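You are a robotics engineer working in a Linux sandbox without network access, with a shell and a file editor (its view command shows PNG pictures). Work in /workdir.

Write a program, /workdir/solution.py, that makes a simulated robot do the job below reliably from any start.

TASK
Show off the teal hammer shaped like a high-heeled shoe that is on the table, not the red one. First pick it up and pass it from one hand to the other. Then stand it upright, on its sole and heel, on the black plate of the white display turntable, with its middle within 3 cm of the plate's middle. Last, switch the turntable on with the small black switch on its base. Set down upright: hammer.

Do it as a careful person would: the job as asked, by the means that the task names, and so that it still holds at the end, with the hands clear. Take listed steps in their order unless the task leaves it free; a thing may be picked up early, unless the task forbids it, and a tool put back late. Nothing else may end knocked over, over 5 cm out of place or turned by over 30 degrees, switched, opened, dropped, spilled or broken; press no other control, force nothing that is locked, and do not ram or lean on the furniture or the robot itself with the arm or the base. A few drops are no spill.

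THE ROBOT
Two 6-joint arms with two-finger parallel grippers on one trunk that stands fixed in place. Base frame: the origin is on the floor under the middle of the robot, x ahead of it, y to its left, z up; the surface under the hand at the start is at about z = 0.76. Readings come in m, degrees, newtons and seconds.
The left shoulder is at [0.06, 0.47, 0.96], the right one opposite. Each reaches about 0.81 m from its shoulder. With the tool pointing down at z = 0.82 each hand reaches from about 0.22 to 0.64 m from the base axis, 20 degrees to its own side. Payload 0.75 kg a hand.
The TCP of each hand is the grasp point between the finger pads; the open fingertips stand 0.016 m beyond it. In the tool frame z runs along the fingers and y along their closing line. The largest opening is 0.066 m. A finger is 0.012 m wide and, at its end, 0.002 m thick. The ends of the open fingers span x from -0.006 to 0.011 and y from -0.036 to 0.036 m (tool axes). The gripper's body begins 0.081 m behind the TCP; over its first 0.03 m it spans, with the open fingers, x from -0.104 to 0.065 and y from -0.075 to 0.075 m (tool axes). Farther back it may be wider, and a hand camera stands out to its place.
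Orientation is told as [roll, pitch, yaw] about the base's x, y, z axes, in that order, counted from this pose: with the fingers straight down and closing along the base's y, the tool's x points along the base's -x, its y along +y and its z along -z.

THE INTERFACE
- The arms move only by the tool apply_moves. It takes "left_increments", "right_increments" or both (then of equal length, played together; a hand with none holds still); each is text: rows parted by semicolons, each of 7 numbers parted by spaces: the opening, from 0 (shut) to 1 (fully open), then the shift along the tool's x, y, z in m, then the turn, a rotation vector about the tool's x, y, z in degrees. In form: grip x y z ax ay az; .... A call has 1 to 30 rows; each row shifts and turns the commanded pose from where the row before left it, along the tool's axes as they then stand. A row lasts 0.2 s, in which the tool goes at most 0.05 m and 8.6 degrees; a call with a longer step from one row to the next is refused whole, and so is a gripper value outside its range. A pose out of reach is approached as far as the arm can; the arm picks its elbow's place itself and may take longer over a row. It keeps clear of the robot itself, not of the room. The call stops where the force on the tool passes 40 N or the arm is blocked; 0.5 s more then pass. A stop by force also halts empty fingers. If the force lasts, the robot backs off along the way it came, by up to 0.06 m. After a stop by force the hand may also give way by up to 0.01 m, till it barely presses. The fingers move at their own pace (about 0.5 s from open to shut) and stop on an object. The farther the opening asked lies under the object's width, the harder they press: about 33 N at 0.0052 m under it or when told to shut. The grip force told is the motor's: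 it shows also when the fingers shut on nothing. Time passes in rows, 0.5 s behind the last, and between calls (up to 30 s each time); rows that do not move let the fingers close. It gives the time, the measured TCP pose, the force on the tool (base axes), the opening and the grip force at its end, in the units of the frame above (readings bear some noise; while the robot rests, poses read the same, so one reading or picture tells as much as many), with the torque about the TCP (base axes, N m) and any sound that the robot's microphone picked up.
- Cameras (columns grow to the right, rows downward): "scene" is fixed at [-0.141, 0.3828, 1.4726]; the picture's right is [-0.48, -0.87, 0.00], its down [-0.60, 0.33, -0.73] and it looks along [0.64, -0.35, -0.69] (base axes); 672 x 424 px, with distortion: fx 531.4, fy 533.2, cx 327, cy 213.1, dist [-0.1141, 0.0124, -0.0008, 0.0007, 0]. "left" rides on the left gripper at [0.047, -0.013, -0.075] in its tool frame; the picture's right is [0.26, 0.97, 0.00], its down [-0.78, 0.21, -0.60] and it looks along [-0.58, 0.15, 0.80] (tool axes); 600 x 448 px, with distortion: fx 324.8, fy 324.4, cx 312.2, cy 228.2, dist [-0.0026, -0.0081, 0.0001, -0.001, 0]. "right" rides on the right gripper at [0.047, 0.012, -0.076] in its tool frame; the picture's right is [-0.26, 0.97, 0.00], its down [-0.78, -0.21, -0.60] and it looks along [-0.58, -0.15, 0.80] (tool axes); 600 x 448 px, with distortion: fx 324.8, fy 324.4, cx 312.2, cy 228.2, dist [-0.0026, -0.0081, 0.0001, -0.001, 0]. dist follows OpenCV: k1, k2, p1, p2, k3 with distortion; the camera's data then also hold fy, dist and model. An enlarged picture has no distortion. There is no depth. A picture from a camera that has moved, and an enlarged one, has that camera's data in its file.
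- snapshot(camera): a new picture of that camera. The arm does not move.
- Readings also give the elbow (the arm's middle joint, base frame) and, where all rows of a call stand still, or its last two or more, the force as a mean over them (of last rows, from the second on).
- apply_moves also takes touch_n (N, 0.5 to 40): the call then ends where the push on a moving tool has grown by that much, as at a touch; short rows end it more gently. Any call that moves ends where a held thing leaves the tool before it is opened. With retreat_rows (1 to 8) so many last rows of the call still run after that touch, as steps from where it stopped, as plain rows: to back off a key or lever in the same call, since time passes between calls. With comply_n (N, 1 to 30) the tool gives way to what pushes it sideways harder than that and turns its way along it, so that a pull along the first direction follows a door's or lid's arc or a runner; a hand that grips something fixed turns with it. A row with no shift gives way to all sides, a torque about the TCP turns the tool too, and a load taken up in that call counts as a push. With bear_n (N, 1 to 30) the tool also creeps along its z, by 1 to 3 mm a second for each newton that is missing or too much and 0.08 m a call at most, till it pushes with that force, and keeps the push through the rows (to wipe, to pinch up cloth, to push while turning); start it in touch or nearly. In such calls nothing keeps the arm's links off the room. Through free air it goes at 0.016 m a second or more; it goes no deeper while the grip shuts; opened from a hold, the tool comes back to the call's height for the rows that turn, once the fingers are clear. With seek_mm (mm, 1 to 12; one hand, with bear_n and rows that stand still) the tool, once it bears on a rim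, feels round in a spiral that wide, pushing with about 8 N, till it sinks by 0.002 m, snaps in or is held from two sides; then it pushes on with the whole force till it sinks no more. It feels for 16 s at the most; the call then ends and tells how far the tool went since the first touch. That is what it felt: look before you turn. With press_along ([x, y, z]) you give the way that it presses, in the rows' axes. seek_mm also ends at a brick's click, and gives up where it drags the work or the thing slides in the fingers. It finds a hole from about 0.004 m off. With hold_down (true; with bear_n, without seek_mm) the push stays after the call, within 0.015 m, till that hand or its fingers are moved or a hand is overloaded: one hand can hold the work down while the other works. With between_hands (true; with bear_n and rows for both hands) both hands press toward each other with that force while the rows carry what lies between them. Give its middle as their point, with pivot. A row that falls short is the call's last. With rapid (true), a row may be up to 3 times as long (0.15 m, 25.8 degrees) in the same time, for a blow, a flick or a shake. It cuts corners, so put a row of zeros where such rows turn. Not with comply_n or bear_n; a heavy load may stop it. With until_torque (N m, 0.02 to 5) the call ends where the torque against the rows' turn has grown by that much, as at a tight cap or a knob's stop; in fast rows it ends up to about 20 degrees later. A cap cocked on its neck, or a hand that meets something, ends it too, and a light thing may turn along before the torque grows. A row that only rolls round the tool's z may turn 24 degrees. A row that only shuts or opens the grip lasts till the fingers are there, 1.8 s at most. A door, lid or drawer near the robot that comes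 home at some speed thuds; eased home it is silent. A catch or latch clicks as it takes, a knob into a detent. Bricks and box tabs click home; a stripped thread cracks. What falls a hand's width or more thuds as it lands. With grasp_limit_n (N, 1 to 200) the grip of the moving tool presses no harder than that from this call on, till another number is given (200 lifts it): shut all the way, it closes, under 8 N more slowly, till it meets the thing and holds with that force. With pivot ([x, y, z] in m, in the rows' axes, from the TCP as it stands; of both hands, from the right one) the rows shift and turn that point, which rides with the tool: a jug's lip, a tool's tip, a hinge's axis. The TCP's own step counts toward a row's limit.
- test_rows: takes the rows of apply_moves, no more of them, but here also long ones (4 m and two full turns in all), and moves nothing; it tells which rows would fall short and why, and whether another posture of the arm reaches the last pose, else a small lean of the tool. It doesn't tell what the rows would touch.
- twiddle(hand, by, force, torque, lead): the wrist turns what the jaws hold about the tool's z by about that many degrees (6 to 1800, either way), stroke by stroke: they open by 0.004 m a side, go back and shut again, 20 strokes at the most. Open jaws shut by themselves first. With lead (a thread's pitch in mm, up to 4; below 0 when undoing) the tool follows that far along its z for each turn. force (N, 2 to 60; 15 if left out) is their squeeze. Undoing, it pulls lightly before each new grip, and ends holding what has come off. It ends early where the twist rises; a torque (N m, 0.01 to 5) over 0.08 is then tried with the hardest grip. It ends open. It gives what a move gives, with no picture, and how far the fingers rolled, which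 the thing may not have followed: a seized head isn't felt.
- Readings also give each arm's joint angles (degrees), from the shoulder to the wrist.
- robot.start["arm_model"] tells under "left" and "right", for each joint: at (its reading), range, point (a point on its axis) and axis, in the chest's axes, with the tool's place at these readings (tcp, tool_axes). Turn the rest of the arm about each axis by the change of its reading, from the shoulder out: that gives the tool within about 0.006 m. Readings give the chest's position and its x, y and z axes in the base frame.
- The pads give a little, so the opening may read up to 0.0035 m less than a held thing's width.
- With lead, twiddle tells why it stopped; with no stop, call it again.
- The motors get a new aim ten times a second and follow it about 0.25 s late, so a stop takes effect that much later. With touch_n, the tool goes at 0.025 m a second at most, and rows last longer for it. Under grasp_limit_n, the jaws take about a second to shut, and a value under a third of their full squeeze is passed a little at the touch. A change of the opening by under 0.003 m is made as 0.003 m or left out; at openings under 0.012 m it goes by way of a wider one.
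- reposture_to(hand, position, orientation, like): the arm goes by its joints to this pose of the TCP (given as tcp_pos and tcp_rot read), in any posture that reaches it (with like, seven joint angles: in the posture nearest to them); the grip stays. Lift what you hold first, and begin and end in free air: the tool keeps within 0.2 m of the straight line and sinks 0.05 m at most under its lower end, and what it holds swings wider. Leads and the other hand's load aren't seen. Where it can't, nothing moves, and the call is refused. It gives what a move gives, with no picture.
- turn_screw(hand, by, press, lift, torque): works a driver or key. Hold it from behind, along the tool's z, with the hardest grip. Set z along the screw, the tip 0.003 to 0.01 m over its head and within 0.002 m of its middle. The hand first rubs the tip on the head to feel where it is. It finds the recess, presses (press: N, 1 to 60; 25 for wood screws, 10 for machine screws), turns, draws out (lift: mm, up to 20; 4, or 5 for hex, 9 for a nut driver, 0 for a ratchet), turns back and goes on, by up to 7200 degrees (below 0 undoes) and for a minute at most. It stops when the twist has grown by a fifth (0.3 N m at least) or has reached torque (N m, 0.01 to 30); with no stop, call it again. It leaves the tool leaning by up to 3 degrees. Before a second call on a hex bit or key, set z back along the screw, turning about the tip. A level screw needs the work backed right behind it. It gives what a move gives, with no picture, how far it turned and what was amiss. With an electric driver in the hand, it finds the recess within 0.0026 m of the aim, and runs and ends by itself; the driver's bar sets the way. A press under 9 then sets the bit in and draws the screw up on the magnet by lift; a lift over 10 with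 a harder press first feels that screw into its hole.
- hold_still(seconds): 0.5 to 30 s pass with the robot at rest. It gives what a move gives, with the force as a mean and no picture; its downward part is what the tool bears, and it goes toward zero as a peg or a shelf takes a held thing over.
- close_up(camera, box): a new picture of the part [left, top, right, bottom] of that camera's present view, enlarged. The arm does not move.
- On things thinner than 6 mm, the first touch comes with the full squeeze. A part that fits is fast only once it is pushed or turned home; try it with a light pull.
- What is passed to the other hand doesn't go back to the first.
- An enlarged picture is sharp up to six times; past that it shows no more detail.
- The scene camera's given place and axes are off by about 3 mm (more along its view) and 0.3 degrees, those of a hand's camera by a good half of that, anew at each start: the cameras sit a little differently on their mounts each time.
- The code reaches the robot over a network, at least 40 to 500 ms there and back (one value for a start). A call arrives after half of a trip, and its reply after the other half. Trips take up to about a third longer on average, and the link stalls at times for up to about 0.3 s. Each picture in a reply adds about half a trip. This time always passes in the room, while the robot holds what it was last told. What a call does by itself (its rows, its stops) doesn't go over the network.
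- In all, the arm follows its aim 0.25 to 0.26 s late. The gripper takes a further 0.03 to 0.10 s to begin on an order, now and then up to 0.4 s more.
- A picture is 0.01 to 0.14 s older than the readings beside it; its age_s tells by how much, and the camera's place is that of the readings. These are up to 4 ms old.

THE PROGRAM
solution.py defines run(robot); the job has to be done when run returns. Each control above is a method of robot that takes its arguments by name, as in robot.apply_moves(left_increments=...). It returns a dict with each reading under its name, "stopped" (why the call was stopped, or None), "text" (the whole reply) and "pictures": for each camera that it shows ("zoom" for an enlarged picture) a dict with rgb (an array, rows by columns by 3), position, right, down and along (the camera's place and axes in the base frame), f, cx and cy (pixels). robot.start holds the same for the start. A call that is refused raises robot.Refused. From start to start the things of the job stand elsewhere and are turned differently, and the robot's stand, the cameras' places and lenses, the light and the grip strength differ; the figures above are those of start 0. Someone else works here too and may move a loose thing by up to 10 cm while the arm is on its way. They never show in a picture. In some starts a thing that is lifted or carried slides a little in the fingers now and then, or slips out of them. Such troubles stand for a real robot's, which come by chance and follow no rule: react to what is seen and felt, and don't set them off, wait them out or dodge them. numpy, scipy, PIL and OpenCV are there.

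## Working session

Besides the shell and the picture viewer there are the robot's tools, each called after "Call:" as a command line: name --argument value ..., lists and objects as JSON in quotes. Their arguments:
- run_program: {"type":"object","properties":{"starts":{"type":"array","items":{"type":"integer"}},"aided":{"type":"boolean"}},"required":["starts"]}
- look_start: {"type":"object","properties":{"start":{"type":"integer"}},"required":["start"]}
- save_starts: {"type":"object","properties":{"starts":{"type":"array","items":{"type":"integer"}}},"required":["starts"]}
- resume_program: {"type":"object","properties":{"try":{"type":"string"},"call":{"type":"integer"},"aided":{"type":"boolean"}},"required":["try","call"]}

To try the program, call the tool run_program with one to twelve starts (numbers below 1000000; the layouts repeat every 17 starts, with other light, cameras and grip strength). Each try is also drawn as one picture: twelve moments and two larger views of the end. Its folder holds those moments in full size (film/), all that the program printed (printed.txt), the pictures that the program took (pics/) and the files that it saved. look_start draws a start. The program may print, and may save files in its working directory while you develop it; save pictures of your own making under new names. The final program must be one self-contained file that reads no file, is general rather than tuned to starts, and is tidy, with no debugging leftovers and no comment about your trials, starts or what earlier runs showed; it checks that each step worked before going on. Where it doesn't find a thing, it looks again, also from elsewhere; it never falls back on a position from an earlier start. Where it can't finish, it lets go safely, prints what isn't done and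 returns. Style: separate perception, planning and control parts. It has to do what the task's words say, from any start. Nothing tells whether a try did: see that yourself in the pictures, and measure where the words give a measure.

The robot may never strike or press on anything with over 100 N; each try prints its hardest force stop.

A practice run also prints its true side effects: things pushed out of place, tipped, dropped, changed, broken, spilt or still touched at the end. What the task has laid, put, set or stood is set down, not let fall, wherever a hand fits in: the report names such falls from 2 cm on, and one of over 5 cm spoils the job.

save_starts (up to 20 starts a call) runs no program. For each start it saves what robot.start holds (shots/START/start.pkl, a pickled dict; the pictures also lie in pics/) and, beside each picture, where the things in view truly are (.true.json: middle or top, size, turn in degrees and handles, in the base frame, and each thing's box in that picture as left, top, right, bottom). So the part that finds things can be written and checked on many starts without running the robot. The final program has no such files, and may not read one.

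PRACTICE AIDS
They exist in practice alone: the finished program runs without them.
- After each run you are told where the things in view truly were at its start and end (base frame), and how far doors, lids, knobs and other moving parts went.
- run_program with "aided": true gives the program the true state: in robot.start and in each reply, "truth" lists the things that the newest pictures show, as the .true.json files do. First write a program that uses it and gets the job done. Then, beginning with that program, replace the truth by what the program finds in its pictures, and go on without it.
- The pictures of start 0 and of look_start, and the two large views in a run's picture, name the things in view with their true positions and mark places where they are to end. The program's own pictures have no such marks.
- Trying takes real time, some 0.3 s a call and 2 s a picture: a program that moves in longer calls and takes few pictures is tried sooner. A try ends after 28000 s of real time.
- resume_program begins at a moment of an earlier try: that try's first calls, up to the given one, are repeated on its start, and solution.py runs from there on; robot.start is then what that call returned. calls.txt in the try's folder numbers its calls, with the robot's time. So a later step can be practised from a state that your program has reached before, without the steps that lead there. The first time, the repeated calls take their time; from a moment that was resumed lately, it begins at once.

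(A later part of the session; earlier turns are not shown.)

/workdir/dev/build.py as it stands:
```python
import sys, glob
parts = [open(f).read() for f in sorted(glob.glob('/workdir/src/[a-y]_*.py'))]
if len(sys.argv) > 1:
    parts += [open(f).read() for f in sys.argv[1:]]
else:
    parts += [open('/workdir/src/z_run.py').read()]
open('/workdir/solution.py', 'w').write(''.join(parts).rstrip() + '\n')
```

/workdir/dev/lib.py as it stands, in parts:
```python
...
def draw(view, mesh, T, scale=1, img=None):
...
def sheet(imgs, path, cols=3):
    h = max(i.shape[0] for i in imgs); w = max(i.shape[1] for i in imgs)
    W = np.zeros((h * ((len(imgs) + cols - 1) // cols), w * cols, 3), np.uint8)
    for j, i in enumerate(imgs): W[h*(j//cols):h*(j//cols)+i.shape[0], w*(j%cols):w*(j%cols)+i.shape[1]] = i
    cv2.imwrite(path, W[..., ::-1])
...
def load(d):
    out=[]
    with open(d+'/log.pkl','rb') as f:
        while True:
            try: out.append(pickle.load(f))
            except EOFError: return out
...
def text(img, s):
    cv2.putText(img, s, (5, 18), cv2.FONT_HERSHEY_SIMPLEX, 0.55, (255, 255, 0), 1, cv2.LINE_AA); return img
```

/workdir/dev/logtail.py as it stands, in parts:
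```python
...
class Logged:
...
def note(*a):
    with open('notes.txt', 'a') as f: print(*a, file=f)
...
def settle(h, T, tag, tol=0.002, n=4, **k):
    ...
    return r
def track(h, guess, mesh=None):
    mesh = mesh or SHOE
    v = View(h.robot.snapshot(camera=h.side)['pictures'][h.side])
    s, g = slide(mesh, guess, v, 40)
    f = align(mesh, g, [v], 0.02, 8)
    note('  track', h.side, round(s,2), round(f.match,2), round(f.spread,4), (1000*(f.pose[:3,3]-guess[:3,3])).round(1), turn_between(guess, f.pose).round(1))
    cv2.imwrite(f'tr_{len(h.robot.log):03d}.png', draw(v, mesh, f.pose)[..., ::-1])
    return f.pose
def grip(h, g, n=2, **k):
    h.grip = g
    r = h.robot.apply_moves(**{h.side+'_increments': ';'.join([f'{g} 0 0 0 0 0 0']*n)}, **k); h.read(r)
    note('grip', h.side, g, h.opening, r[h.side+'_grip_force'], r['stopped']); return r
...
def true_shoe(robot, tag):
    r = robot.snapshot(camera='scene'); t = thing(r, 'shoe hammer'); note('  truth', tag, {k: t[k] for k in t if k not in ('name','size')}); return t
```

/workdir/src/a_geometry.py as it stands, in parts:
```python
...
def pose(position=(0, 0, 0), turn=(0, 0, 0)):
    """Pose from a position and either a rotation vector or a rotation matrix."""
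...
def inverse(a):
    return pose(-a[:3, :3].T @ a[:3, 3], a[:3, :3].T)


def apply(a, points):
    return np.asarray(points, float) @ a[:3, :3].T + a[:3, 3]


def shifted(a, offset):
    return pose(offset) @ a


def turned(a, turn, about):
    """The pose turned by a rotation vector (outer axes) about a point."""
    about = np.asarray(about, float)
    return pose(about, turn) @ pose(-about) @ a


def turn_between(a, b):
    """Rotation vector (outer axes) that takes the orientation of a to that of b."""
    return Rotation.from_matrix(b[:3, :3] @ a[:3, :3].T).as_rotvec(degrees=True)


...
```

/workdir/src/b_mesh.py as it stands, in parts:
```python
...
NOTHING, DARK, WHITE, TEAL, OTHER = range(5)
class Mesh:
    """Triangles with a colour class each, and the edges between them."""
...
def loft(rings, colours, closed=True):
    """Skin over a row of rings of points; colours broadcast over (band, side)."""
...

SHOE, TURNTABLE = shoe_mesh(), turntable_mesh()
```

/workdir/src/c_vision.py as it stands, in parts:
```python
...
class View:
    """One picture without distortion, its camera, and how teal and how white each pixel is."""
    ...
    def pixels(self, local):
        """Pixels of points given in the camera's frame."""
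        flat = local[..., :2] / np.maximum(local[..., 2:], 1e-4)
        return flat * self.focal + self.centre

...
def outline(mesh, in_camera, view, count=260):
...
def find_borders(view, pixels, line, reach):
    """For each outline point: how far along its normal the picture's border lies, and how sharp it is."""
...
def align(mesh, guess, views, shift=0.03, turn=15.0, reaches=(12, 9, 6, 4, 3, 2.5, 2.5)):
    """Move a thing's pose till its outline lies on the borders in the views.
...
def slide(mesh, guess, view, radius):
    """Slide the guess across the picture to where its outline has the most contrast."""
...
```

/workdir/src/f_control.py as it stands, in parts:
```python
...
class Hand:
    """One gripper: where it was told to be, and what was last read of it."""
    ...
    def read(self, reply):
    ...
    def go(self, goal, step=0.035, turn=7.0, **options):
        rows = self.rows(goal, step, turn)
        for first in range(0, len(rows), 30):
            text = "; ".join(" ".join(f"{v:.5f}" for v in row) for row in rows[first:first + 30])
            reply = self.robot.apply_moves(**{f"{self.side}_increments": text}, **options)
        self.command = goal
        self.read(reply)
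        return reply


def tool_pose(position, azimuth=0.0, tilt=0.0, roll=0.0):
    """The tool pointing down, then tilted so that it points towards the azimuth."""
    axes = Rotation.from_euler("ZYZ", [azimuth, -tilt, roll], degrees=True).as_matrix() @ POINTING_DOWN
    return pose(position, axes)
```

View /workdir/dev/o.png

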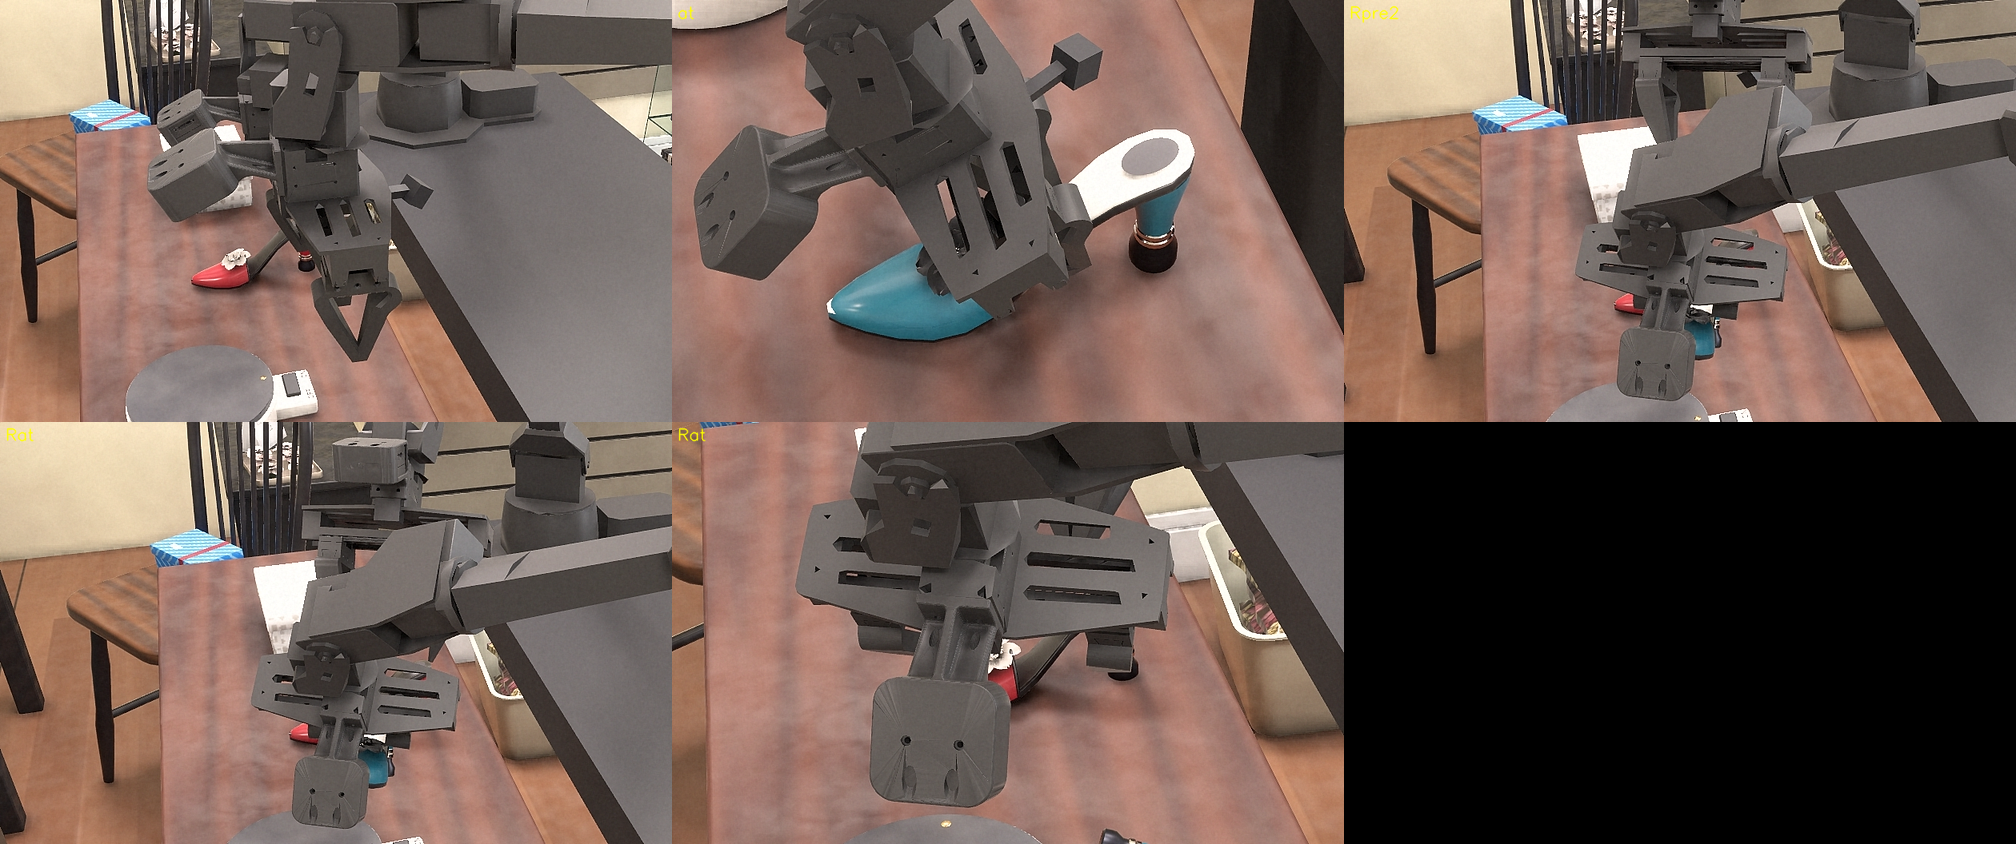

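View /workdir/dev/o2.png

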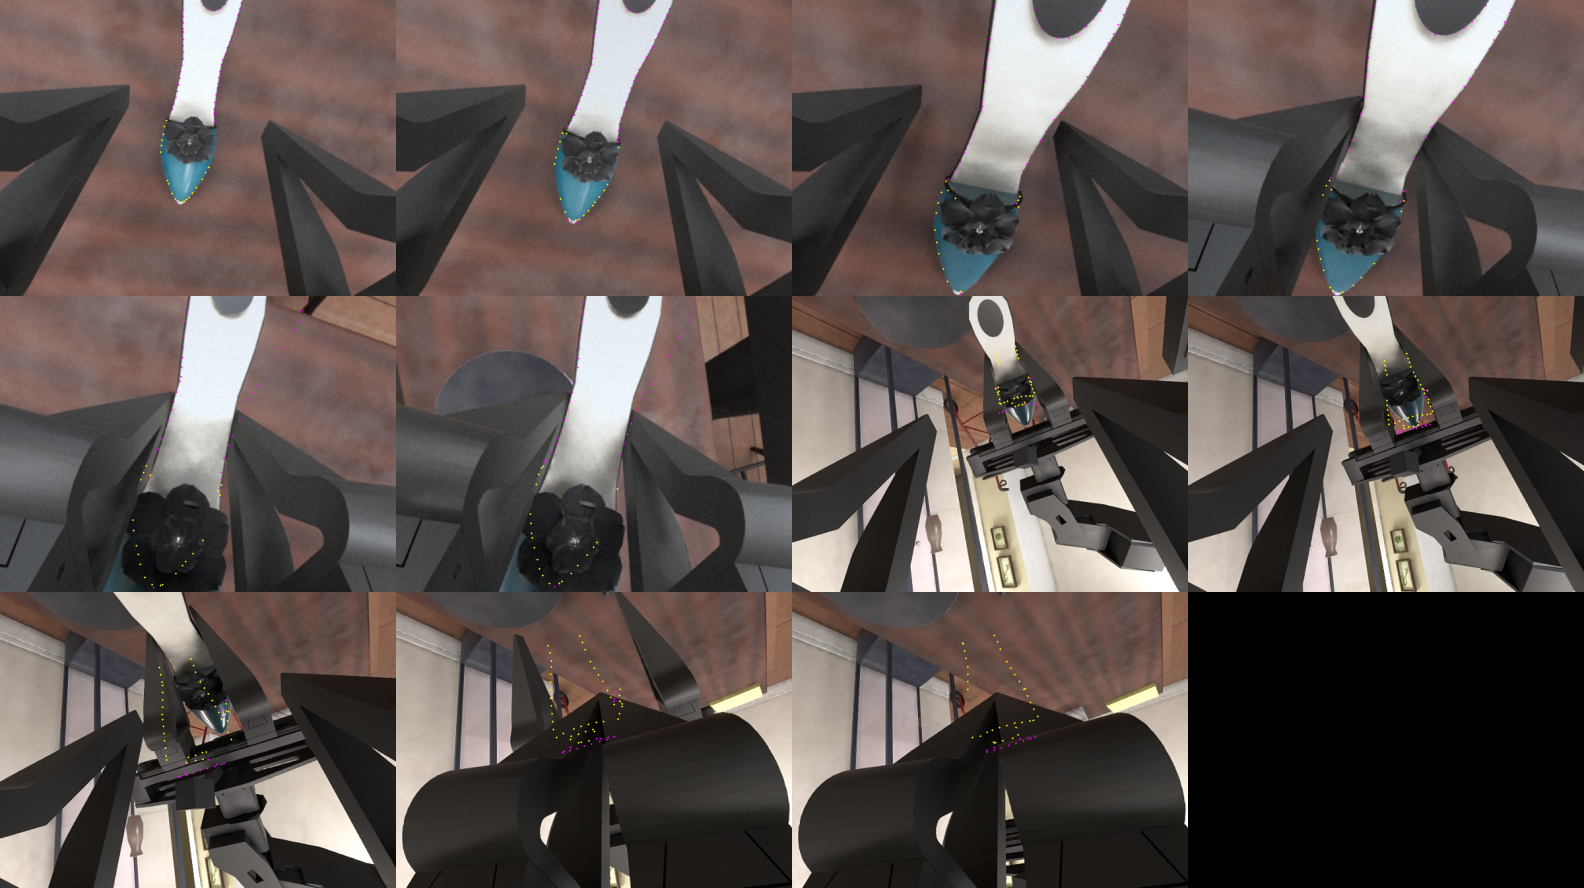

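```bash
cd /workdir; python3 - <<'EOF'
import sys; sys.path.insert(0,'/workdir/dev')
from lib import *
log=load('runs/006_start8'); H={s:Hand.__new__(Hand) for s in ('left','right')}
for s in H: H[s].side=s
for i,(tag,n,a,r) in enumerate(log[:26]):
    for h in H.values(): h.read(r)
    if n=='apply_moves' and 'left_increments' in a: print(i,tag,r['time'],H['left'].pose[:3,3],r['left_tcp_rot'],r['left_wrist_torque'],r['left_wrist_force'],r['left_grip_force'])
    for c,p in r['pictures'].items():
        if c=='left':
            C=inverse(H[c].pose)@View(p).pose; print('    cam',C[:3,3],C[:3,2],r.get('taken'),p['age_s'])
print(log[12][3]['text'])
EOF
cat runs/006_start8/calls.txt | head -12 | cut -c1-150
```

```text
    cam [ 0.0465 -0.0141 -0.0755] [-0.5767  0.1526  0.8026] None 0.094
4 pre 4.6 [0.3777 0.3344 0.8624] [0.1, 24.9, 0.1] [0.19, 0.38, -0.06] [-12.7, 3.9, 1.9] 0.0
6 pre 5.5 [0.3787 0.3339 0.8614] [0.0, 25.0, -0.1] [0.12, 0.14, -0.03] [-13.2, 4.6, 1.5] 0.1
    cam [ 0.0468 -0.0139 -0.0756] [-0.5774  0.1528  0.802 ]  0.093
8 pre2 6.4 [0.3758 0.3281 0.8443] [0.9, 23.6, 4.5] [0.14, 0.29, -0.12] [4.5, 0.0, 5.0] 0.0
9 pre2 7.2 [0.3705 0.328  0.8379] [1.0, 23.6, 4.7] [0.23, 0.34, -0.18] [4.3, -0.8, 5.5] 0.0
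    cam [ 0.047  -0.0139 -0.0754] [-0.5773  0.1536  0.802 ]  0.081
11 at 8.3 [0.3548 0.3266 0.7987] [0.8, 23.9, 5.2] [0.2, 0.31, -0.12] [4.3, 0.5, 4.8] 0.1
12 at 9.1 [0.3494 0.3278 0.7928] [0.8, 23.9, 5.2] [0.2, 0.34, -0.12] [4.4, -0.7, 3.8] 0.0
    cam [ 0.047  -0.0141 -0.0755] [-0.5769  0.1537  0.8022]  0.088
14 at 10.6 [0.3487 0.3277 0.7919] [0.6, 24.1, 4.8] [-0.07, -0.07, 0.0] [0.7, 0.2, 6.0] 24.1
    cam [ 0.0469 -0.0141 -0.0756] [-0.5777  0.1533  0.8017]  0.079
18 lift 12.2 [0.3408 0.3287 0.8581] [1.9, 26.4, 5.4] [-0.19, -0.39, 0.09] [-1.6, 0.2, -11.8] 24.1
    cam [ 0.0471 -0.0139 -0.0761] [-0.5766  0.1536  0.8024]  0.087
21 carry 15.1 [0.391  0.0763 0.9355] [-1.4, 34.4, 71.4] [0.33, 0.21, -0.29] [-14.1, 12.0, -2.3] 24.0
22 carry 15.8 [0.394  0.0719 0.9366] [-1.8, 34.7, 71.3] [0.02, -0.04, 0.0] [-15.0, 12.0, -3.8] 24.2
    cam [ 0.048  -0.0133 -0.0743] [-0.5773  0.1521  0.8022]  0.096
time: 9.1
left_tcp_pos: [0.3494, 0.3278, 0.7928]
left_tcp_rot: [0.8, 23.9, 5.2]
left_wrist_force: [4.4, -0.7, 3.8]
left_wrist_torque: [0.2, 0.34, -0.12]
left_opening: 0.066
left_grip_force: 0.0
left_joint angles: [20.4, 27.9, 0.0, 109.8, 10.4, 64.8, 19.1]
left_elbow: [0.2411, 0.403, 1.197]
right_tcp_pos: [0.3007, -0.1498, 0.9968]
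right_tcp_rot: [0.0, -29.7, 55.2]
right_wrist_force: [6.2, 7.6, -0.7]
right_wrist_torque: [-0.1, 0.09, 0.01]
right_opening: 0.066
right_grip_force: 0.1
right_joint angles: [52.4, -8.0, 0.0, 116.5, 2.1, 41.9, -4.0]
right_elbow: [0.071, -0.456, 1.265]
left joints allow a turn about the tool's z of: [190.0, -150.0]
chest position: [0.0001, -0.0, 0.9601]
chest axes: [[1.0, 0.0, 0.0], [0.0, 1.0, 0.0], [0.0, 0.0, 1.0]]
1 0.1 s close_up
2 2.7 s apply_moves
3 2.8 s snapshot
4 4.6 s apply_moves
5 4.7 s snapshot
6 5.5 s apply_moves
7 5.5 s snapshot
8 6.4 s apply_moves
9 7.2 s apply_moves
10 7.2 s snapshot
11 8.3 s apply_moves
12 9.1 s apply_moves
```

```bash
cd /workdir; cat > dev/fitfinger.py <<'EOF'
import sys; sys.path.insert(0,'/workdir/dev')
from lib import *
from scipy.optimize import least_squares
import copy
names='xa xb zt xc xd t0 t1 gap'.split()
v0=np.array([-0.5,6,16,-20,26,2,14,33.]);S=np.array([4,4,1.5,8,8,1,6,.5])
def build(v):
    xa,xb,zt,xc,xd,t0,t1,gap=v/1000; zb=-0.025; parts=[]
    for s in (1,-1):
        rings=np.array([[((xa+xb)/2,gap+t0/2,zt)]*4,[(xa,gap,zt),(xb,gap,zt),(xb,gap+t0,zt),(xa,gap+t0,zt)],[(xc,gap,zb),(xd,gap,zb),(xd,gap+t1,zb),(xc,gap+t1,zb)]])*[1,s,1]
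        parts.append(loft(rings,WHITE))
    return parts
def verts(v): return np.concatenate([p[0] for p in build(v)])
views=[];Ts=[]
for i in range(17):
  st=pickle.load(open(f'shots/{i}/start.pkl','rb'))
  for s in ('left','right'):
    h=Hand.__new__(Hand);h.side=s;h.read(st); w=View(st['pictures'][s])
    w.white=np.clip((90-cv2.GaussianBlur(w.rgb.astype(np.float32),(0,0),.7).max(-1))/70,0,1)
    views.append(w);Ts.append(h.pose)
n=len(views);v=v0.copy();nv=len(v);d=np.zeros((n,3))
def keep(o): return o.points[:,2]>-0.02
for reach in [24,20,16,12,8,6,4,3,3]:
    mesh=Mesh(*build(v));V0=mesh.vertices
    dV=np.stack([(verts(v+1e-3*e)-V0)/1e-3 for e in np.eye(nv)],-1);data=[]
    for k,(w,T) in enumerate(zip(views,Ts)):
        C=inverse(w.pose)@T@pose(d[k]/1000); o=outline(mesh,C,w,200); px=w.pixels(apply(C,o.points))
        off,pk=find_borders(w,px,o,reach); g=(pk>0.12)&keep(o)
        data.append((o.points[g],(dV[o.edges[:,0]]*(1-o.shares[...,None])+dV[o.edges[:,1]]*o.shares[...,None])[g],(px+off[:,None]*o.normals)[g],o.normals[g]))
    def res(u):
        r=[(u[:nv]-v0)/S,u[nv:]/2]
        for k,(w,T,(pts,J,tg,nn)) in enumerate(zip(views,Ts,data)):
            C=inverse(w.pose)@T@pose(u[nv:].reshape(n,3)[k]/1000)
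            e=np.sum((w.pixels(apply(C,pts+J@(u[:nv]-v)))-tg)*nn,1); s=reach/3
            r.append(0.5*np.sign(e)*s*np.sqrt(np.log1p((e/s)**2)))
        return np.concatenate(r)
    s=least_squares(res,np.concatenate([v,d.ravel()]),max_nfev=5)
    v=s.x[:nv];d=s.x[nv:].reshape(-1,3)
print(s.cost,dict(zip(names,v.round(1).tolist())));print(d.round(1).reshape(17,6), d.std(0), d[::2].mean(0), d[1::2].mean(0))
m=Mesh(*build(v))
sheet([draw(views[k],m,Ts[k]@pose(d[k]/1000))[80:400] for k in (0,1,16,17)],'dev/fit.png',2)
EOF
time python3 dev/fitfinger.py
```

```text
313.01997437219626 {'xa': -1.5, 'xb': 8.4, 'zt': 16.2, 'xc': -9.5, 'xd': 16.9, 't0': 1.5, 't1': 18.6, 'gap': 33.2}
[[ 1.7 -1.5 -1.2 -2.6  0.6  1.6]
 [ 0.3 -0.8 -3.1 -1.7  1.6  2.6]
 [ 0.5 -1.8  1.9  0.4  0.2  2. ]
 [-1.9  1.9 -0.4  2.3  2.5 -1.9]
 [-3.3 -1.1 -1.9  2.2 -0.1  0.5]
 [-0.6 -0.5  0.6 -3.7  1.6  3.4]
 [ 3.5 -2.2 -0.6  0.5 -0.6  1.9]
 [-0.8 -2.7 -2.9  4.2  2.  -3. ]
 [-2.3 -5.2  0.   2.2  2.2 -1.7]
 [-1.  -1.6  0.2  2.8  1.9 -0.2]
 [ 0.3 -4.8 -1.6  0.6  1.   2.1]
 [-0.3  1.3 -2.5  0.3 -0.4  3.5]
 [ 1.1  2.4 -1.  -0.5  1.5  2.4]
 [ 2.9  1.7  0.4 -0.8 -0.6  1.6]
 [ 1.9 -0.8 -1.8 -1.1  2.1  2.1]
 [-3.  -1.6 -1.2  0.9 -2.2  0.5]
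 [-3.5 -1.5 -2.2 -1.2 -0.4  0.1]] [2.0354 1.9379 1.888 ] [-0.2694 -1.1003 -1.021 ] [0.2952 0.7605 1.0379]
real	0m16.939s
user	0m21.128s
sys	0m0.534s
```

View /workdir/dev/fit.png

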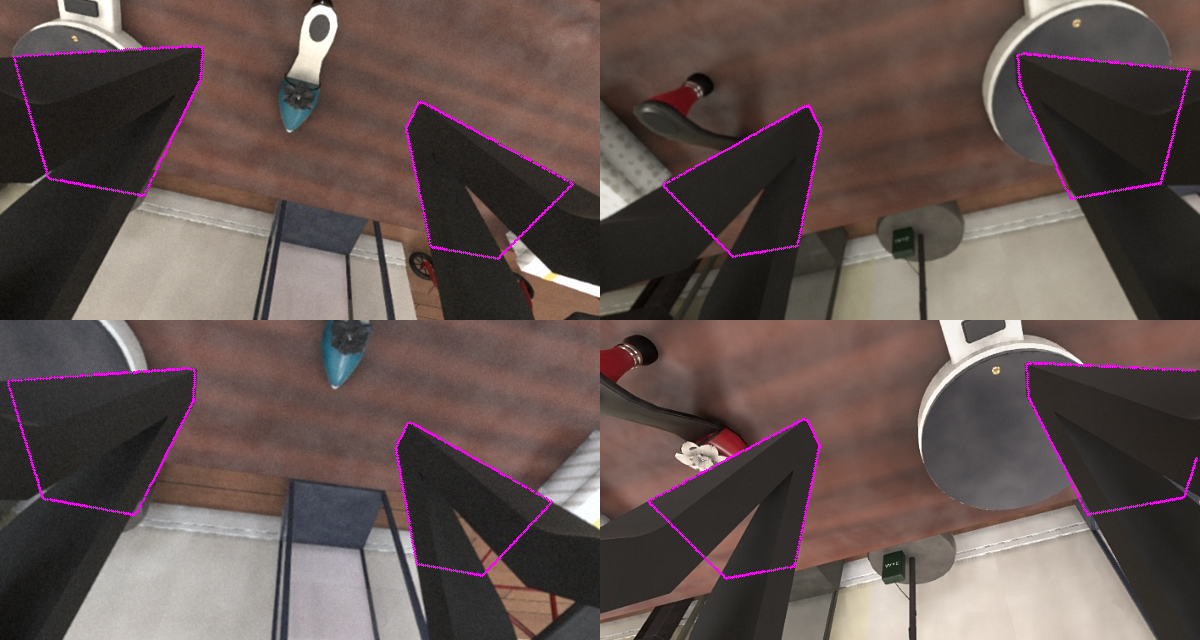

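```bash
cd /workdir; python3 - <<'EOF'
s=open('src/b_mesh.py').read()
s=s.replace('''SHOE, TURNTABLE''','''def finger_mesh(opening, colour):
    """The ends of both fingers in the tool's frame."""
    rings = np.array([[(3.5, 0.8, 16.2)] * 4,
                      [(-1.5, 0, 16.2), (8.4, 0, 16.2), (8.4, 1.5, 16.2), (-1.5, 1.5, 16.2)],
                      [(-9.5, 0, -25), (16.9, 0, -25), (16.9, 18.6, -25), (-9.5, 18.6, -25)]]) / 1000
    return Mesh(*(loft((rings + [0, opening / 2 + 0.0002, 0]) * [1, side, 1], colour) for side in (1, -1)))


SHOE, TURNTABLE''')
open('src/b_mesh.py','w').write(s)
s=open('dev/logtail.py').read()
s=s.replace("""    v = View(h.robot.snapshot(camera=h.side)['pictures'][h.side])
    s, g = slide(mesh, guess, v, 40)
    f = align(mesh, g, [v], 0.02, 8)
""","""    v = View(h.robot.snapshot(camera=h.side)['pictures'][h.side])
    v.pose = shifted(v.pose, h.pose[:3,:3] @ h.cam)
    gs = [turned(guess, a*pivot[:3,1], pivot[:3,3]) for a in range(-60,61,10)] if pivot is not None else [guess]
    c = sorted((slide(mesh, g, v, 36) for g in gs), key=lambda x: -x[0])[:3]
    s = c[0][0]
    f = max((align(mesh, g, [v], 0.02, 10) for _, g in c), key=lambda f: f.match)
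""").replace("def track(h, guess, mesh=None):","def track(h, guess, mesh=None, pivot=None):")
s+='''def calib(h):
    w = View(h.robot.start['pictures'][h.side]); w.white = np.clip((90-cv2.GaussianBlur(w.rgb.astype(np.float32),(0,0),.7).max(-1))/70,0,1)
    m = finger_mesh(h.opening, WHITE)
    f = align(m, h.pose, [w], 0.004, 0.1, (20,14,10,6,4,3,3))
    h.cam = -(inverse(h.pose)@f.pose)[:3,3]; note('calib', h.side, h.cam, f.match)
'''
open('dev/logtail.py','w').write(s)
EOF
cat > dev/e3.py <<'EOF'
def run(robot):
    robot = Logged(robot)
    L, R = Hand(robot, 'left'), Hand(robot, 'right'); calib(L); calib(R)
    R.go(tool_pose((0.3,-0.15,1.0),55,30))
    N = lambda *a: open('sum.txt','a').write(' '.join(map(str,a))+'\n')
    for x, z, b in [(-0.034,0.050,-25),(-0.045,0.060,-25),(-0.055,0.064,-25),(-0.066,0.066,0),(-0.066,0.066,-35),(-0.066,0.066,40),(-0.069,0.04,45),(-0.069,0.012,45),(-0.034,0.05,45), (-0.069,0.05,0)]:
        GL = tool_pose((x,0,z),0,b)@pose((-0.0035,0,-0.002))
        for k in range(2):
            t = true_shoe(robot, 'a'); S = pose((*t['centre'][:2], 0.76), (0,0,t['yaw']))
            if t['tilt'] > 5: return
            settle(L, S@GL@pose((0,0,-0.09)), 'pre', 0.004)
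        S = track(L, S)
        settle(L, S@GL@pose((0,0,-0.05)), 'pre2', 0.004)
        S = track(L, S)
        settle(L, S@GL, 'at'); C = L.command
        r = grip(L, 0); t0 = true_shoe(robot, 'closed'); z0 = L.pose[2,3]
        held = inverse(L.pose)@S
        settle(L, shifted(L.command,(0,0,0.055)), 'lift', 1)
        t1 = true_shoe(robot, 'lifted'); S1 = track(L, L.pose@held, pivot=L.pose)
        robot.hold_still(seconds=3); t2 = true_shoe(robot, 'later')
        N(x, z, b, 'open', L.opening, r['left_grip_force'], 'lift', round(L.pose[2,3]-z0,3), 'tilt', t0['tilt'], t1['tilt'], t2['tilt'], 'dcentre', np.round(np.subtract(t1['centre'], t0['centre']),3), 'seen', turn_between(L.pose@held, S1).round(1), 'hand', turn_between(C, L.pose).round(1))
        L.go(C, step=0.015); grip(L, 1)
        L.go(shifted(L.command@pose((0,0,-0.06)), (0,0,0.04)))
EOF
python3 dev/build.py dev/logtail.py dev/e3.py
```

```text
(no output)
```

Call:
run_program --starts '[3]' --aided true

```text
start 3: the program ran to its end; ended at 225 s after 274 calls; force stops 2, the hardest at 40 N; side effects: none; picture: runs/007_start3/film.png
truly, at the start (base frame, m): shoe hammer middle [0.48, 0.321, 0.798], turned 0.0 degrees; turntable top top [0.47, 0.1, 0.801], turned 180.0 degrees; turntable switch middle [0.375, 0.101, 0.784], turned to -10.0 degrees (shut -10.0, open 10.0); turntable plate middle [0.47, 0.1, 0.797], turned to 0.0 degrees (shut 0.0, open 360.0); display turntable middle [0.45, 0.1, 0.776], turned 180.0 degrees; shoe hammer middle [0.435, -0.197, 0.798], turned 0.0 degrees
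truly, at the end (base frame, m): shoe hammer middle [0.526, 0.357, 0.798], turned 22.0 degrees; turntable top top [0.47, 0.1, 0.801], turned 180.0 degrees; turntable switch middle [0.375, 0.101, 0.784], turned to -10.0 degrees (shut -10.0, open 10.0); shoe hammer middle [0.435, -0.197, 0.798], turned 0.0 degrees; turntable plate middle [0.47, 0.1, 0.797], turned to 0.0 degrees (shut 0.0, open 360.0); display turntable middle [0.45, 0.1, 0.776], turned 180.0 degrees; stock box lid middle [0.4, -0.426, 0.815], turned -89.0 degrees; stock box middle [0.4, -0.426, 0.79], turned -89.0 degrees
truly, parts that move: turntable switch turns from -10 (shut) to 10 (open) degrees: -10 at the start, -10 to -10 on the way, -10 at the end; turntable plate turns from 0 (shut) to 360 (open) degrees: 0 at the start, 0 to 0 on the way, 0 at the end
```

```bash
cd /workdir; d=$(ls -d runs/* | tail -1); cat $d/sum.txt; head -2 $d/notes.txt; grep '^at' $d/notes.txt | cut -c1-130
```

```text
-0.034 0.05 -25 open 0.0254 33.3 lift 0.035 tilt 0 2 2 dcentre [-0.006  0.002  0.034] seen [ 0.   0.1 -0.1] hand [ 0.8  2.  -0.1]
-0.045 0.06 -25 open 0.0316 32.9 lift 0.044 tilt 2 7 0 dcentre [-0.019 -0.005  0.004] seen [ -5.8 -50.7   1.8] hand [ 1.1  2.1 -0.2]
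-0.055 0.064 -25 open 0.0 22.0 lift 0.034 tilt 0 0 0 dcentre [0. 0. 0.] seen [  2.6 -49.7   0.6] hand [ 1.2  3.2 -0. ]
-0.066 0.066 0 open 0.0288 33.1 lift 0.031 tilt 1 2 2 dcentre [-0.008  0.003  0.03 ] seen [ 0.4 -1.2 -0.8] hand [ 1.6  3.9 -0. ]
-0.066 0.066 -35 open 0.0281 33.5 lift 0.03 tilt 0 3 3 dcentre [-0.008  0.001  0.028] seen [ 0.  -0.4 -0.5] hand [ 1.6  1.8 -0.5]
-0.066 0.066 40 open 0.0311 32.4 lift 0.037 tilt 1 3 3 dcentre [-0.01   0.004  0.034] seen [-1.7  9.8  1.5] hand [ 1.9  1.3 -0.7]
-0.069 0.04 45 open 0.0216 32.5 lift 0.039 tilt 0 16 16 dcentre [-0.01   0.     0.021] seen [-4.2 37.6  5.8] hand [ 2.2  0.9 -0.4]
-0.069 0.012 45 open 0.0222 32.6 lift 0.032 tilt 1 14 14 dcentre [-0.003  0.012  0.016] seen [ 0.  11.1  1.7] hand [ 1.8  0.5 -0.6]
-0.034 0.05 45 open 0.0 32.8 lift 0.041 tilt 0 0 0 dcentre [-0.006  0.006  0.   ] seen [  7.4 -37.7  -7.7] hand [ 1.1 -1.3  0. ]
-0.069 0.05 0 open 0.0249 33.0 lift 0.04 tilt 3 1 1 dcentre [-0.01   0.002  0.039] seen [-2.6 -2.8  1.7] hand [ 1.5 -2.  -0.3]
calib left [ 0.0018 -0.0018  0.0008] 0.514367816091954
calib right [-0.0023 -0.0024  0.0019] 0.6375404530744336
at 13.2 n 3 err [-1.2 -0.4  0.2] [ 0.2 -0.   0.1] F [-15.3   5.1   1.2] op 0.066 None [17.6 40.8  0.  81.1  7.2 82.4  8.4]
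at 31.9 n 3 err [-0.6 -0.5  0.5] [ 0.5  0.8 -0.1] F [-10.3   3.6  -3.9] op 0.0655 None [18.  39.6  0.  81.2  6.9 84.3  8.7]
at 54.6 n 3 err [-0.6  0.   1.6] [1.  0.7 0.9] F [ 8.1 -3.2 22. ] op 0.066 None [17.2 35.   0.  88.9 11.4 80.7 16.8]
at 77.4 n 2 err [-0.6  0.6 -0.2] [0.4 0.8 0.2] F [ 3.2 -0.5  5.9] op 0.0659 None [17.5 26.6  0.  99.5 -1.  55.6 19.1]
at 100.2 n 2 err [ 0.9 -0.5 -0.5] [ 1.  -1.2 -0.3] F [4.8 0.6 4.7] op 0.0657 None [12.5 47.1  0.  68.7 10.6 96.5 12.6]
at 124.2 n 3 err [-1.1 -1.  -1.8] [ 0.7 -0.9 -0.5] F [ 4.8 -3.   0.9] op 0.066 None [ 31.2  18.6   0.  128.6 -92.5  28.9 120.1]
at 144.3 n 1 err [ 1.3  0.6 -0.3] [ 0.7 -0.4 -0.4] F [-8.4  5.5  6.7] op 0.066 None [  31.7   24.2    0.   130.9 -112.1   33.2  14
at 166.4 n 3 err [ 2.8 -1.1  2.3] [ 0.1 -2.1  0.2] F [-0.7  1.5 13.4] op 0.0651 None [  30.3   28.3    0.   131.9 -127.2   33.3  1
at 189.2 n 3 err [ 1.5 -0.6  0.5] [-0.4 -2.7 -0.4] F [ 3.1 -2.1  5.2] op 0.066 None [  31.6   26.4    0.   124.1 -102.9   38.3  13
at 214.8 n 3 err [-3.2  0.5 -4.6] [ 0.5 -4.1 -0.5] F [-1.1  1.6 -2.1] op 0.0656 None [ 20.   25.9   0.  105.9  -4.8  45.3  37.1]
```

```bash
cd /workdir; d=runs/007_start3; python3 - <<'EOF'
import sys; sys.path.insert(0,'/workdir/dev')
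from lib import *
log=load('runs/007_start3')
for i,(tag,n,a,r) in enumerate(log):
    if r['stopped']: print(i,tag,r['time'],r['stopped'])
print({k for _,_,_,r in log for k in r})
for i,(tag,n,a,r) in enumerate(log):
    if 'sound' in r['text']: print(i,tag,r['time'],[l for l in r['text'].split('\n') if 'sound' in l])
EOF
sed -n '24,56p' $d/notes.txt | cut -c1-140 | grep -v '^pre'; ls $d/tr_* | head -12 | tr '\n' ' '
python3 - <<'EOF'
import sys; sys.path.insert(0,'/workdir/dev')
from lib import *
fs=sorted(glob.glob('/workdir/runs/007_start3/tr_*.png'))
sheet([text(cv2.resize(cv2.imread(f)[...,::-1],None,fx=.6,fy=.6,interpolation=cv2.INTER_AREA),f[-7:]) for f in fs[2::3]],'/workdir/dev/o2.png',5)
EOF
```

```text
48 lift 39.2 stopped in row 1 (left hand): the held thing left the tool; the commanded pose is now the measured one
215 lift 174.9 stopped in row 1 (left hand): the force on the tool passed its limit at 40 N (the readings are from after the stop); the commanded pose is now the measured one
237 lift 192.3 stopped in row 2 (left hand): the held thing left the tool; the commanded pose is now the measured one
243 lift 198.3 stopped in row 1 (left hand): the force on the tool passed its limit at 40 N (the readings are from after the stop); the commanded pose is now the measured one
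{'text', 'left_wrist_force', 'left_mean force', 'pictures', 'left_wrist_torque', 'stops so far', 'right_grip_force', 'arm_model', 'right_joint angles', 'chest axes', 'left_opening', 'right_elbow', 'right_tcp_pos', 'stopped in row 1 (left hand)', 'left hand out of reach, approached as far as the arm can', 'left_tcp_pos', 'right_tcp_rot', 'left_joint angles', 'left_grip_force', 'right_opening', 'right_wrist_torque', 'right_mean force', "right joints allow a turn about the tool's z of", 'chest position', 'left_elbow', 'stopped', 'taken', 'left_tcp_rot', 'right_wrist_force', "left joints allow a turn about the tool's z of", 'truth', 'time', 'stopped in row 2 (left hand)'}
  track left 0.97 0.97 0.0007 [-0.2 -0.8 -0. ] [-0.1  0.1 -0.1]
at 31.9 n 3 err [-0.6 -0.5  0.5] [ 0.5  0.8 -0.1] F [-10.3   3.6  -3.9] op 0.0655 None [18.  39.6  0.  81.2  6.9 84.3  8.7]
grip left 0 0.0284 32.9 None
  truth closed {'centre': [0.487, 0.32, 0.801], 'yaw': -1.0, 'tilt': 2, 'foot_top_z': [0.76, 0.842]}
lift 34.3 n 0 err [ -2.7   2.6 -17.1] [ 1.1  2.1 -0.2] F [-2.   0.8 -8.2] op 0.0316 None [18.  36.3  0.  78.2  6.8 91.9  9.7]
  truth lifted {'centre': [0.468, 0.315, 0.805], 'yaw': 1.0, 'tilt': 7, 'foot_top_z': [0.76, 0.85]}
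  track left 0.22 0.12 0.0116 [35.3 -6.4 51.6] [ -5.8 -50.7   1.8]
  truth later {'centre': [0.472, 0.311, 0.798], 'yaw': 10.0, 'tilt': 0, 'foot_top_z': [0.76, 0.836]}
grip left 1 0.066 0.1 None
  truth a {'centre': [0.472, 0.311, 0.798], 'yaw': 10.0, 'tilt': 0, 'foot_top_z': [0.76, 0.836]}
  truth a {'centre': [0.472, 0.311, 0.798], 'yaw': 10.0, 'tilt': 0, 'foot_top_z': [0.76, 0.836]}
  track left 0.48 0.99 0.0012 [ 0.4 -7.1 -1.3] [-2.8 -0.5 -5.6]
  track left 0.08 0.05 0.0224 [-1.7 13.2  0.8] [-0.4  1.1 -1. ]
at 54.6 n 3 err [-0.6  0.   1.6] [1.  0.7 0.9] F [ 8.1 -3.2 22. ] op 0.066 None [17.2 35.   0.  88.9 11.4 80.7 16.8]
grip left 0 0.0 22.0 None
  truth closed {'centre': [0.528, 0.352, 0.798], 'yaw': 9.0, 'tilt': 0, 'foot_top_z': [0.76, 0.836]}
lift 57.1 n 0 err [-5.5  2.5 30.7] [ 1.2  3.2 -0. ] F [-2.1  0.7 -9.5] op 0.0 None [17.2 33.   0.  87.4 11.4 86.7 16.8]
  truth lifted {'centre': [0.528, 0.352, 0.798], 'yaw': 9.0, 'tilt': 0, 'foot_top_z': [0.76, 0.836]}
  track left 0.15 0.12 0.0221 [27.4 -2.5 57.5] [  2.6 -49.7   0.6]
  truth later {'centre': [0.528, 0.352, 0.798], 'yaw': 9.0, 'tilt': 0, 'foot_top_z': [0.76, 0.836]}
grip left 1 0.0659 0.1 None
  truth a {'centre': [0.528, 0.353, 0.798], 'yaw': 8.0, 'tilt': 0, 'foot_top_z': [0.76, 0.836]}
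  truth a {'centre': [0.528, 0.353, 0.798], 'yaw': 8.0, 'tilt': 0, 'foot_top_z': [0.76, 0.836]}
  track left 0.55 0.94 0.002 [ 0.  -6.4 -2.6] [-0.1  0.5 -6.3]
  track left 0.95 0.94 0.0013 [ 0.3  0.2 -0.3] [ 1.  -0.1 -0.7]
at 77.4 n 2 err [-0.6  0.6 -0.2] [0.4 0.8 0.2] F [ 3.2 -0.5  5.9] op 0.0659 None [17.5 26.6  0.  99.5 -1.  55.6 19.1]
grip left 0 0.0288 33.1 None
runs/007_start3/tr_007.png runs/007_start3/tr_012.png runs/007_start3/tr_022.png runs/007_start3/tr_032.png runs/007_start3/tr_037.png runs/007_start3/tr_046.png runs/007_start3/tr_061.png runs/007_start3/tr_065.png runs/007_start3/tr_075.png runs/007_start3/tr_091.png runs/007_start3/tr_095.png runs/007_start3/tr_103.png 
```

View /workdir/dev/o2.png

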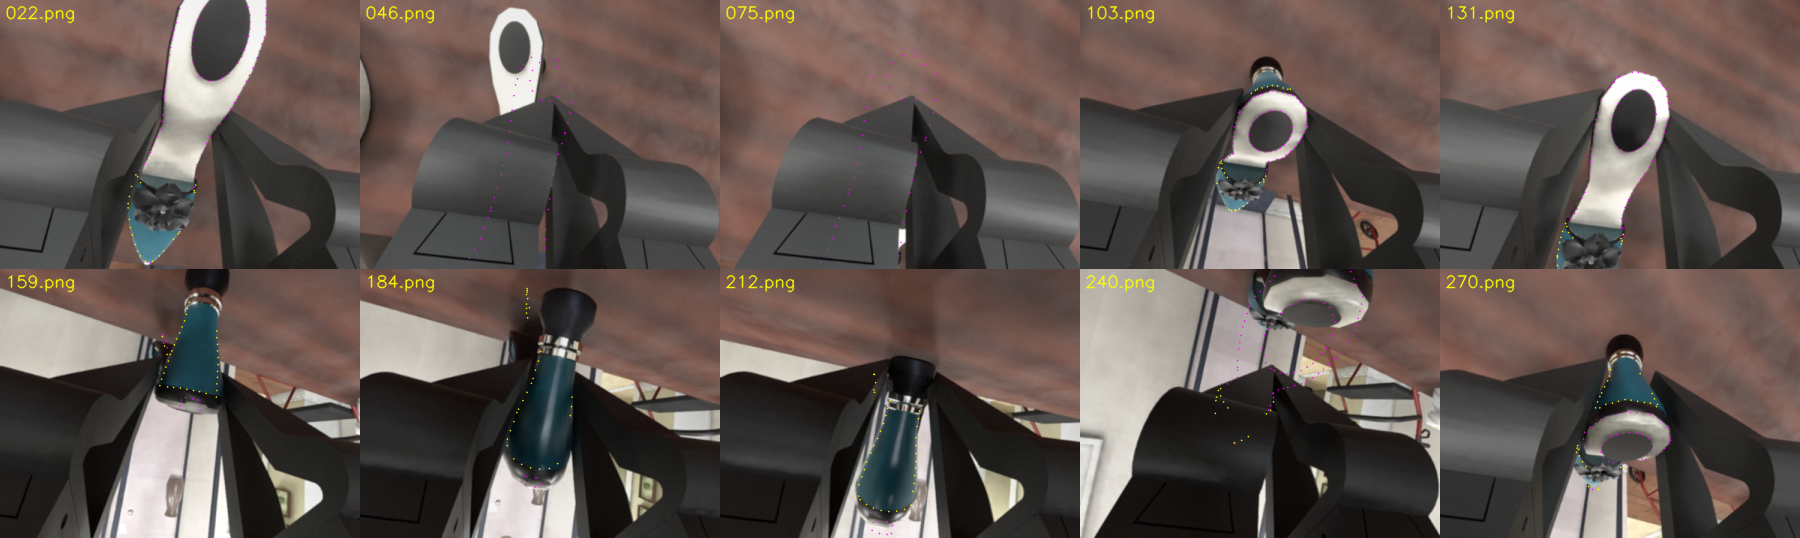

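```bash
cd /workdir; python3 - <<'EOF'
import sys; sys.path.insert(0,'/workdir/dev')
from lib import *
log=load('runs/007_start3')
for i,(tag,n,a,r) in enumerate(log):
    if 'left hand out of reach, approached as far as the arm can' in r: print(i,tag,r['left hand out of reach, approached as far as the arm can'], r['left_joint angles'])
print(log[215][3]['stops so far'])
EOF
python3 - <<'EOF'
s=open('/workdir/src/f_control.py').read()
s=s.replace("""        self.command = goal
        self.read(reply)
""","""        self.read(reply)
        self.command = self.pose.copy() if reply["stopped"] else goal
""")
open('/workdir/src/f_control.py','w').write(s)
EOF
cat > dev/e3.py <<'EOF'
def run(robot):
    robot = Logged(robot)
    L, R = Hand(robot, 'left'), Hand(robot, 'right'); calib(L); calib(R)
    R.go(tool_pose((0.3,-0.15,1.0),55,30))
    N = lambda *a: open('sum.txt','a').write(' '.join(map(str,a))+'\n')
    home = None
    for x, z, b, deep in [(-0.034,0.051,-30,0),(-0.028,0.045,-30,0),(-0.040,0.056,-30,0),(-0.046,0.060,-30,0),(-0.034,0.051,-30,0.006),(-0.034,0.051,-30,0.012),(-0.034,0.051,-30,0.02),
            (-0.066,0.068,38,0),(-0.066,0.068,38,0.006),(-0.066,0.068,38,0.012),(-0.066,0.068,38,0.018),(-0.070,0.062,38,0.006),(-0.060,0.067,38,0.003),(-0.066,0.068,25,0.008)]:
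        GL = tool_pose((x,0,z),0,b)@pose((-0.0035,0,deep))
        for k in range(3):
            t = true_shoe(robot, 'a'); S = pose((*t['centre'][:2], 0.76), (0,0,t['yaw']))
            if t['tilt'] > 5: return
            settle(L, S@GL@pose((0,0,-0.08)), 'pre', 0.004)
            S = track(L, S)
            settle(L, S@GL@pose((0,0,-0.045)), 'pre2', 0.004)
            S = track(L, S)
            if np.linalg.norm(np.subtract(true_shoe(robot, 'b')['centre'], t['centre'])) < 0.003: break
        settle(L, S@GL, 'at'); C = L.command
        r = grip(L, 0); t0 = true_shoe(robot, 'closed'); z0 = L.pose[2,3]; P0 = L.pose
        r1 = settle(L, shifted(L.command,(0,0,0.06)), 'lift', 1)
        t1 = true_shoe(robot, 'lifted')
        L.go(shifted(L.command,(0,0,0.03)), step=0.05); L.go(shifted(L.command,(0,0,-0.03)), step=0.05)
        t2 = true_shoe(robot, 'later')
        N(x, z, b, deep, 'open', r['left_opening'], L.opening, r['left_grip_force'], 'lift', round(L.pose[2,3]-z0,3), 'tilt', t0['tilt'], t1['tilt'], t2['tilt'], 'dcentre', np.round(np.subtract(t1['centre'], t0['centre']),3), 'hand', turn_between(P0, L.pose).round(1), r1['stopped'])
        home = C[:3,3]+[0,0,0] if home is None else home
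        L.go(shifted(C, (0.45-t['centre'][0], 0.36-t['centre'][1], 0.05))); L.go(shifted(L.command, (0,0,-0.052)), step=0.015); grip(L, 1)
        L.go(shifted(L.command@pose((0,0,-0.06)), (0,0,0.04)))
EOF
python3 dev/build.py dev/logtail.py dev/e3.py
```

```text
109 pre row 6 (row 6: joint 5 at its end (1 is at the shoulder); short by 0.004 m and 2.0 degrees) [10.8, 53.6, 0.0, 33.4, 12.0, 125.4, 23.3]
1, the hardest at 40 N
```

Call:
run_program --starts '[8]' --aided true

```text
start 8: the program ran to its end; ended at 215 s after 298 calls; force stops 0; side effects: none; picture: runs/008_start8/film.png
truly, at the start (base frame, m): shoe hammer middle [0.369, 0.334, 0.798], turned 0.0 degrees; turntable top top [0.47, 0.05, 0.801], turned 180.0 degrees; turntable switch middle [0.375, 0.051, 0.784], turned to -10.0 degrees (shut -10.0, open 10.0); turntable plate middle [0.47, 0.05, 0.797], turned to 0.0 degrees (shut 0.0, open 360.0); display turntable middle [0.45, 0.05, 0.776], turned 180.0 degrees; shoe hammer middle [0.372, -0.21, 0.798], turned 0.0 degrees
truly, at the end (base frame, m): shoe hammer middle [0.455, 0.358, 0.798], turned -23.0 degrees; turntable top top [0.47, 0.05, 0.801], turned 180.0 degrees; turntable switch middle [0.375, 0.051, 0.784], turned to -10.0 degrees (shut -10.0, open 10.0); shoe hammer middle [0.372, -0.21, 0.798], turned 0.0 degrees; turntable plate middle [0.47, 0.05, 0.797], turned to 0.0 degrees (shut 0.0, open 360.0); display turntable middle [0.45, 0.05, 0.776], turned 180.0 degrees; stock box lid middle [0.4, -0.476, 0.815], turned -89.0 degrees; stock box middle [0.4, -0.476, 0.79], turned -89.0 degrees
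truly, parts that move: turntable switch turns from -10 (shut) to 10 (open) degrees: -10 at the start, -10 to -10 on the way, -10 at the end; turntable plate turns from 0 (shut) to 360 (open) degrees: 0 at the start, 0 to 0 on the way, 0 at the end
```

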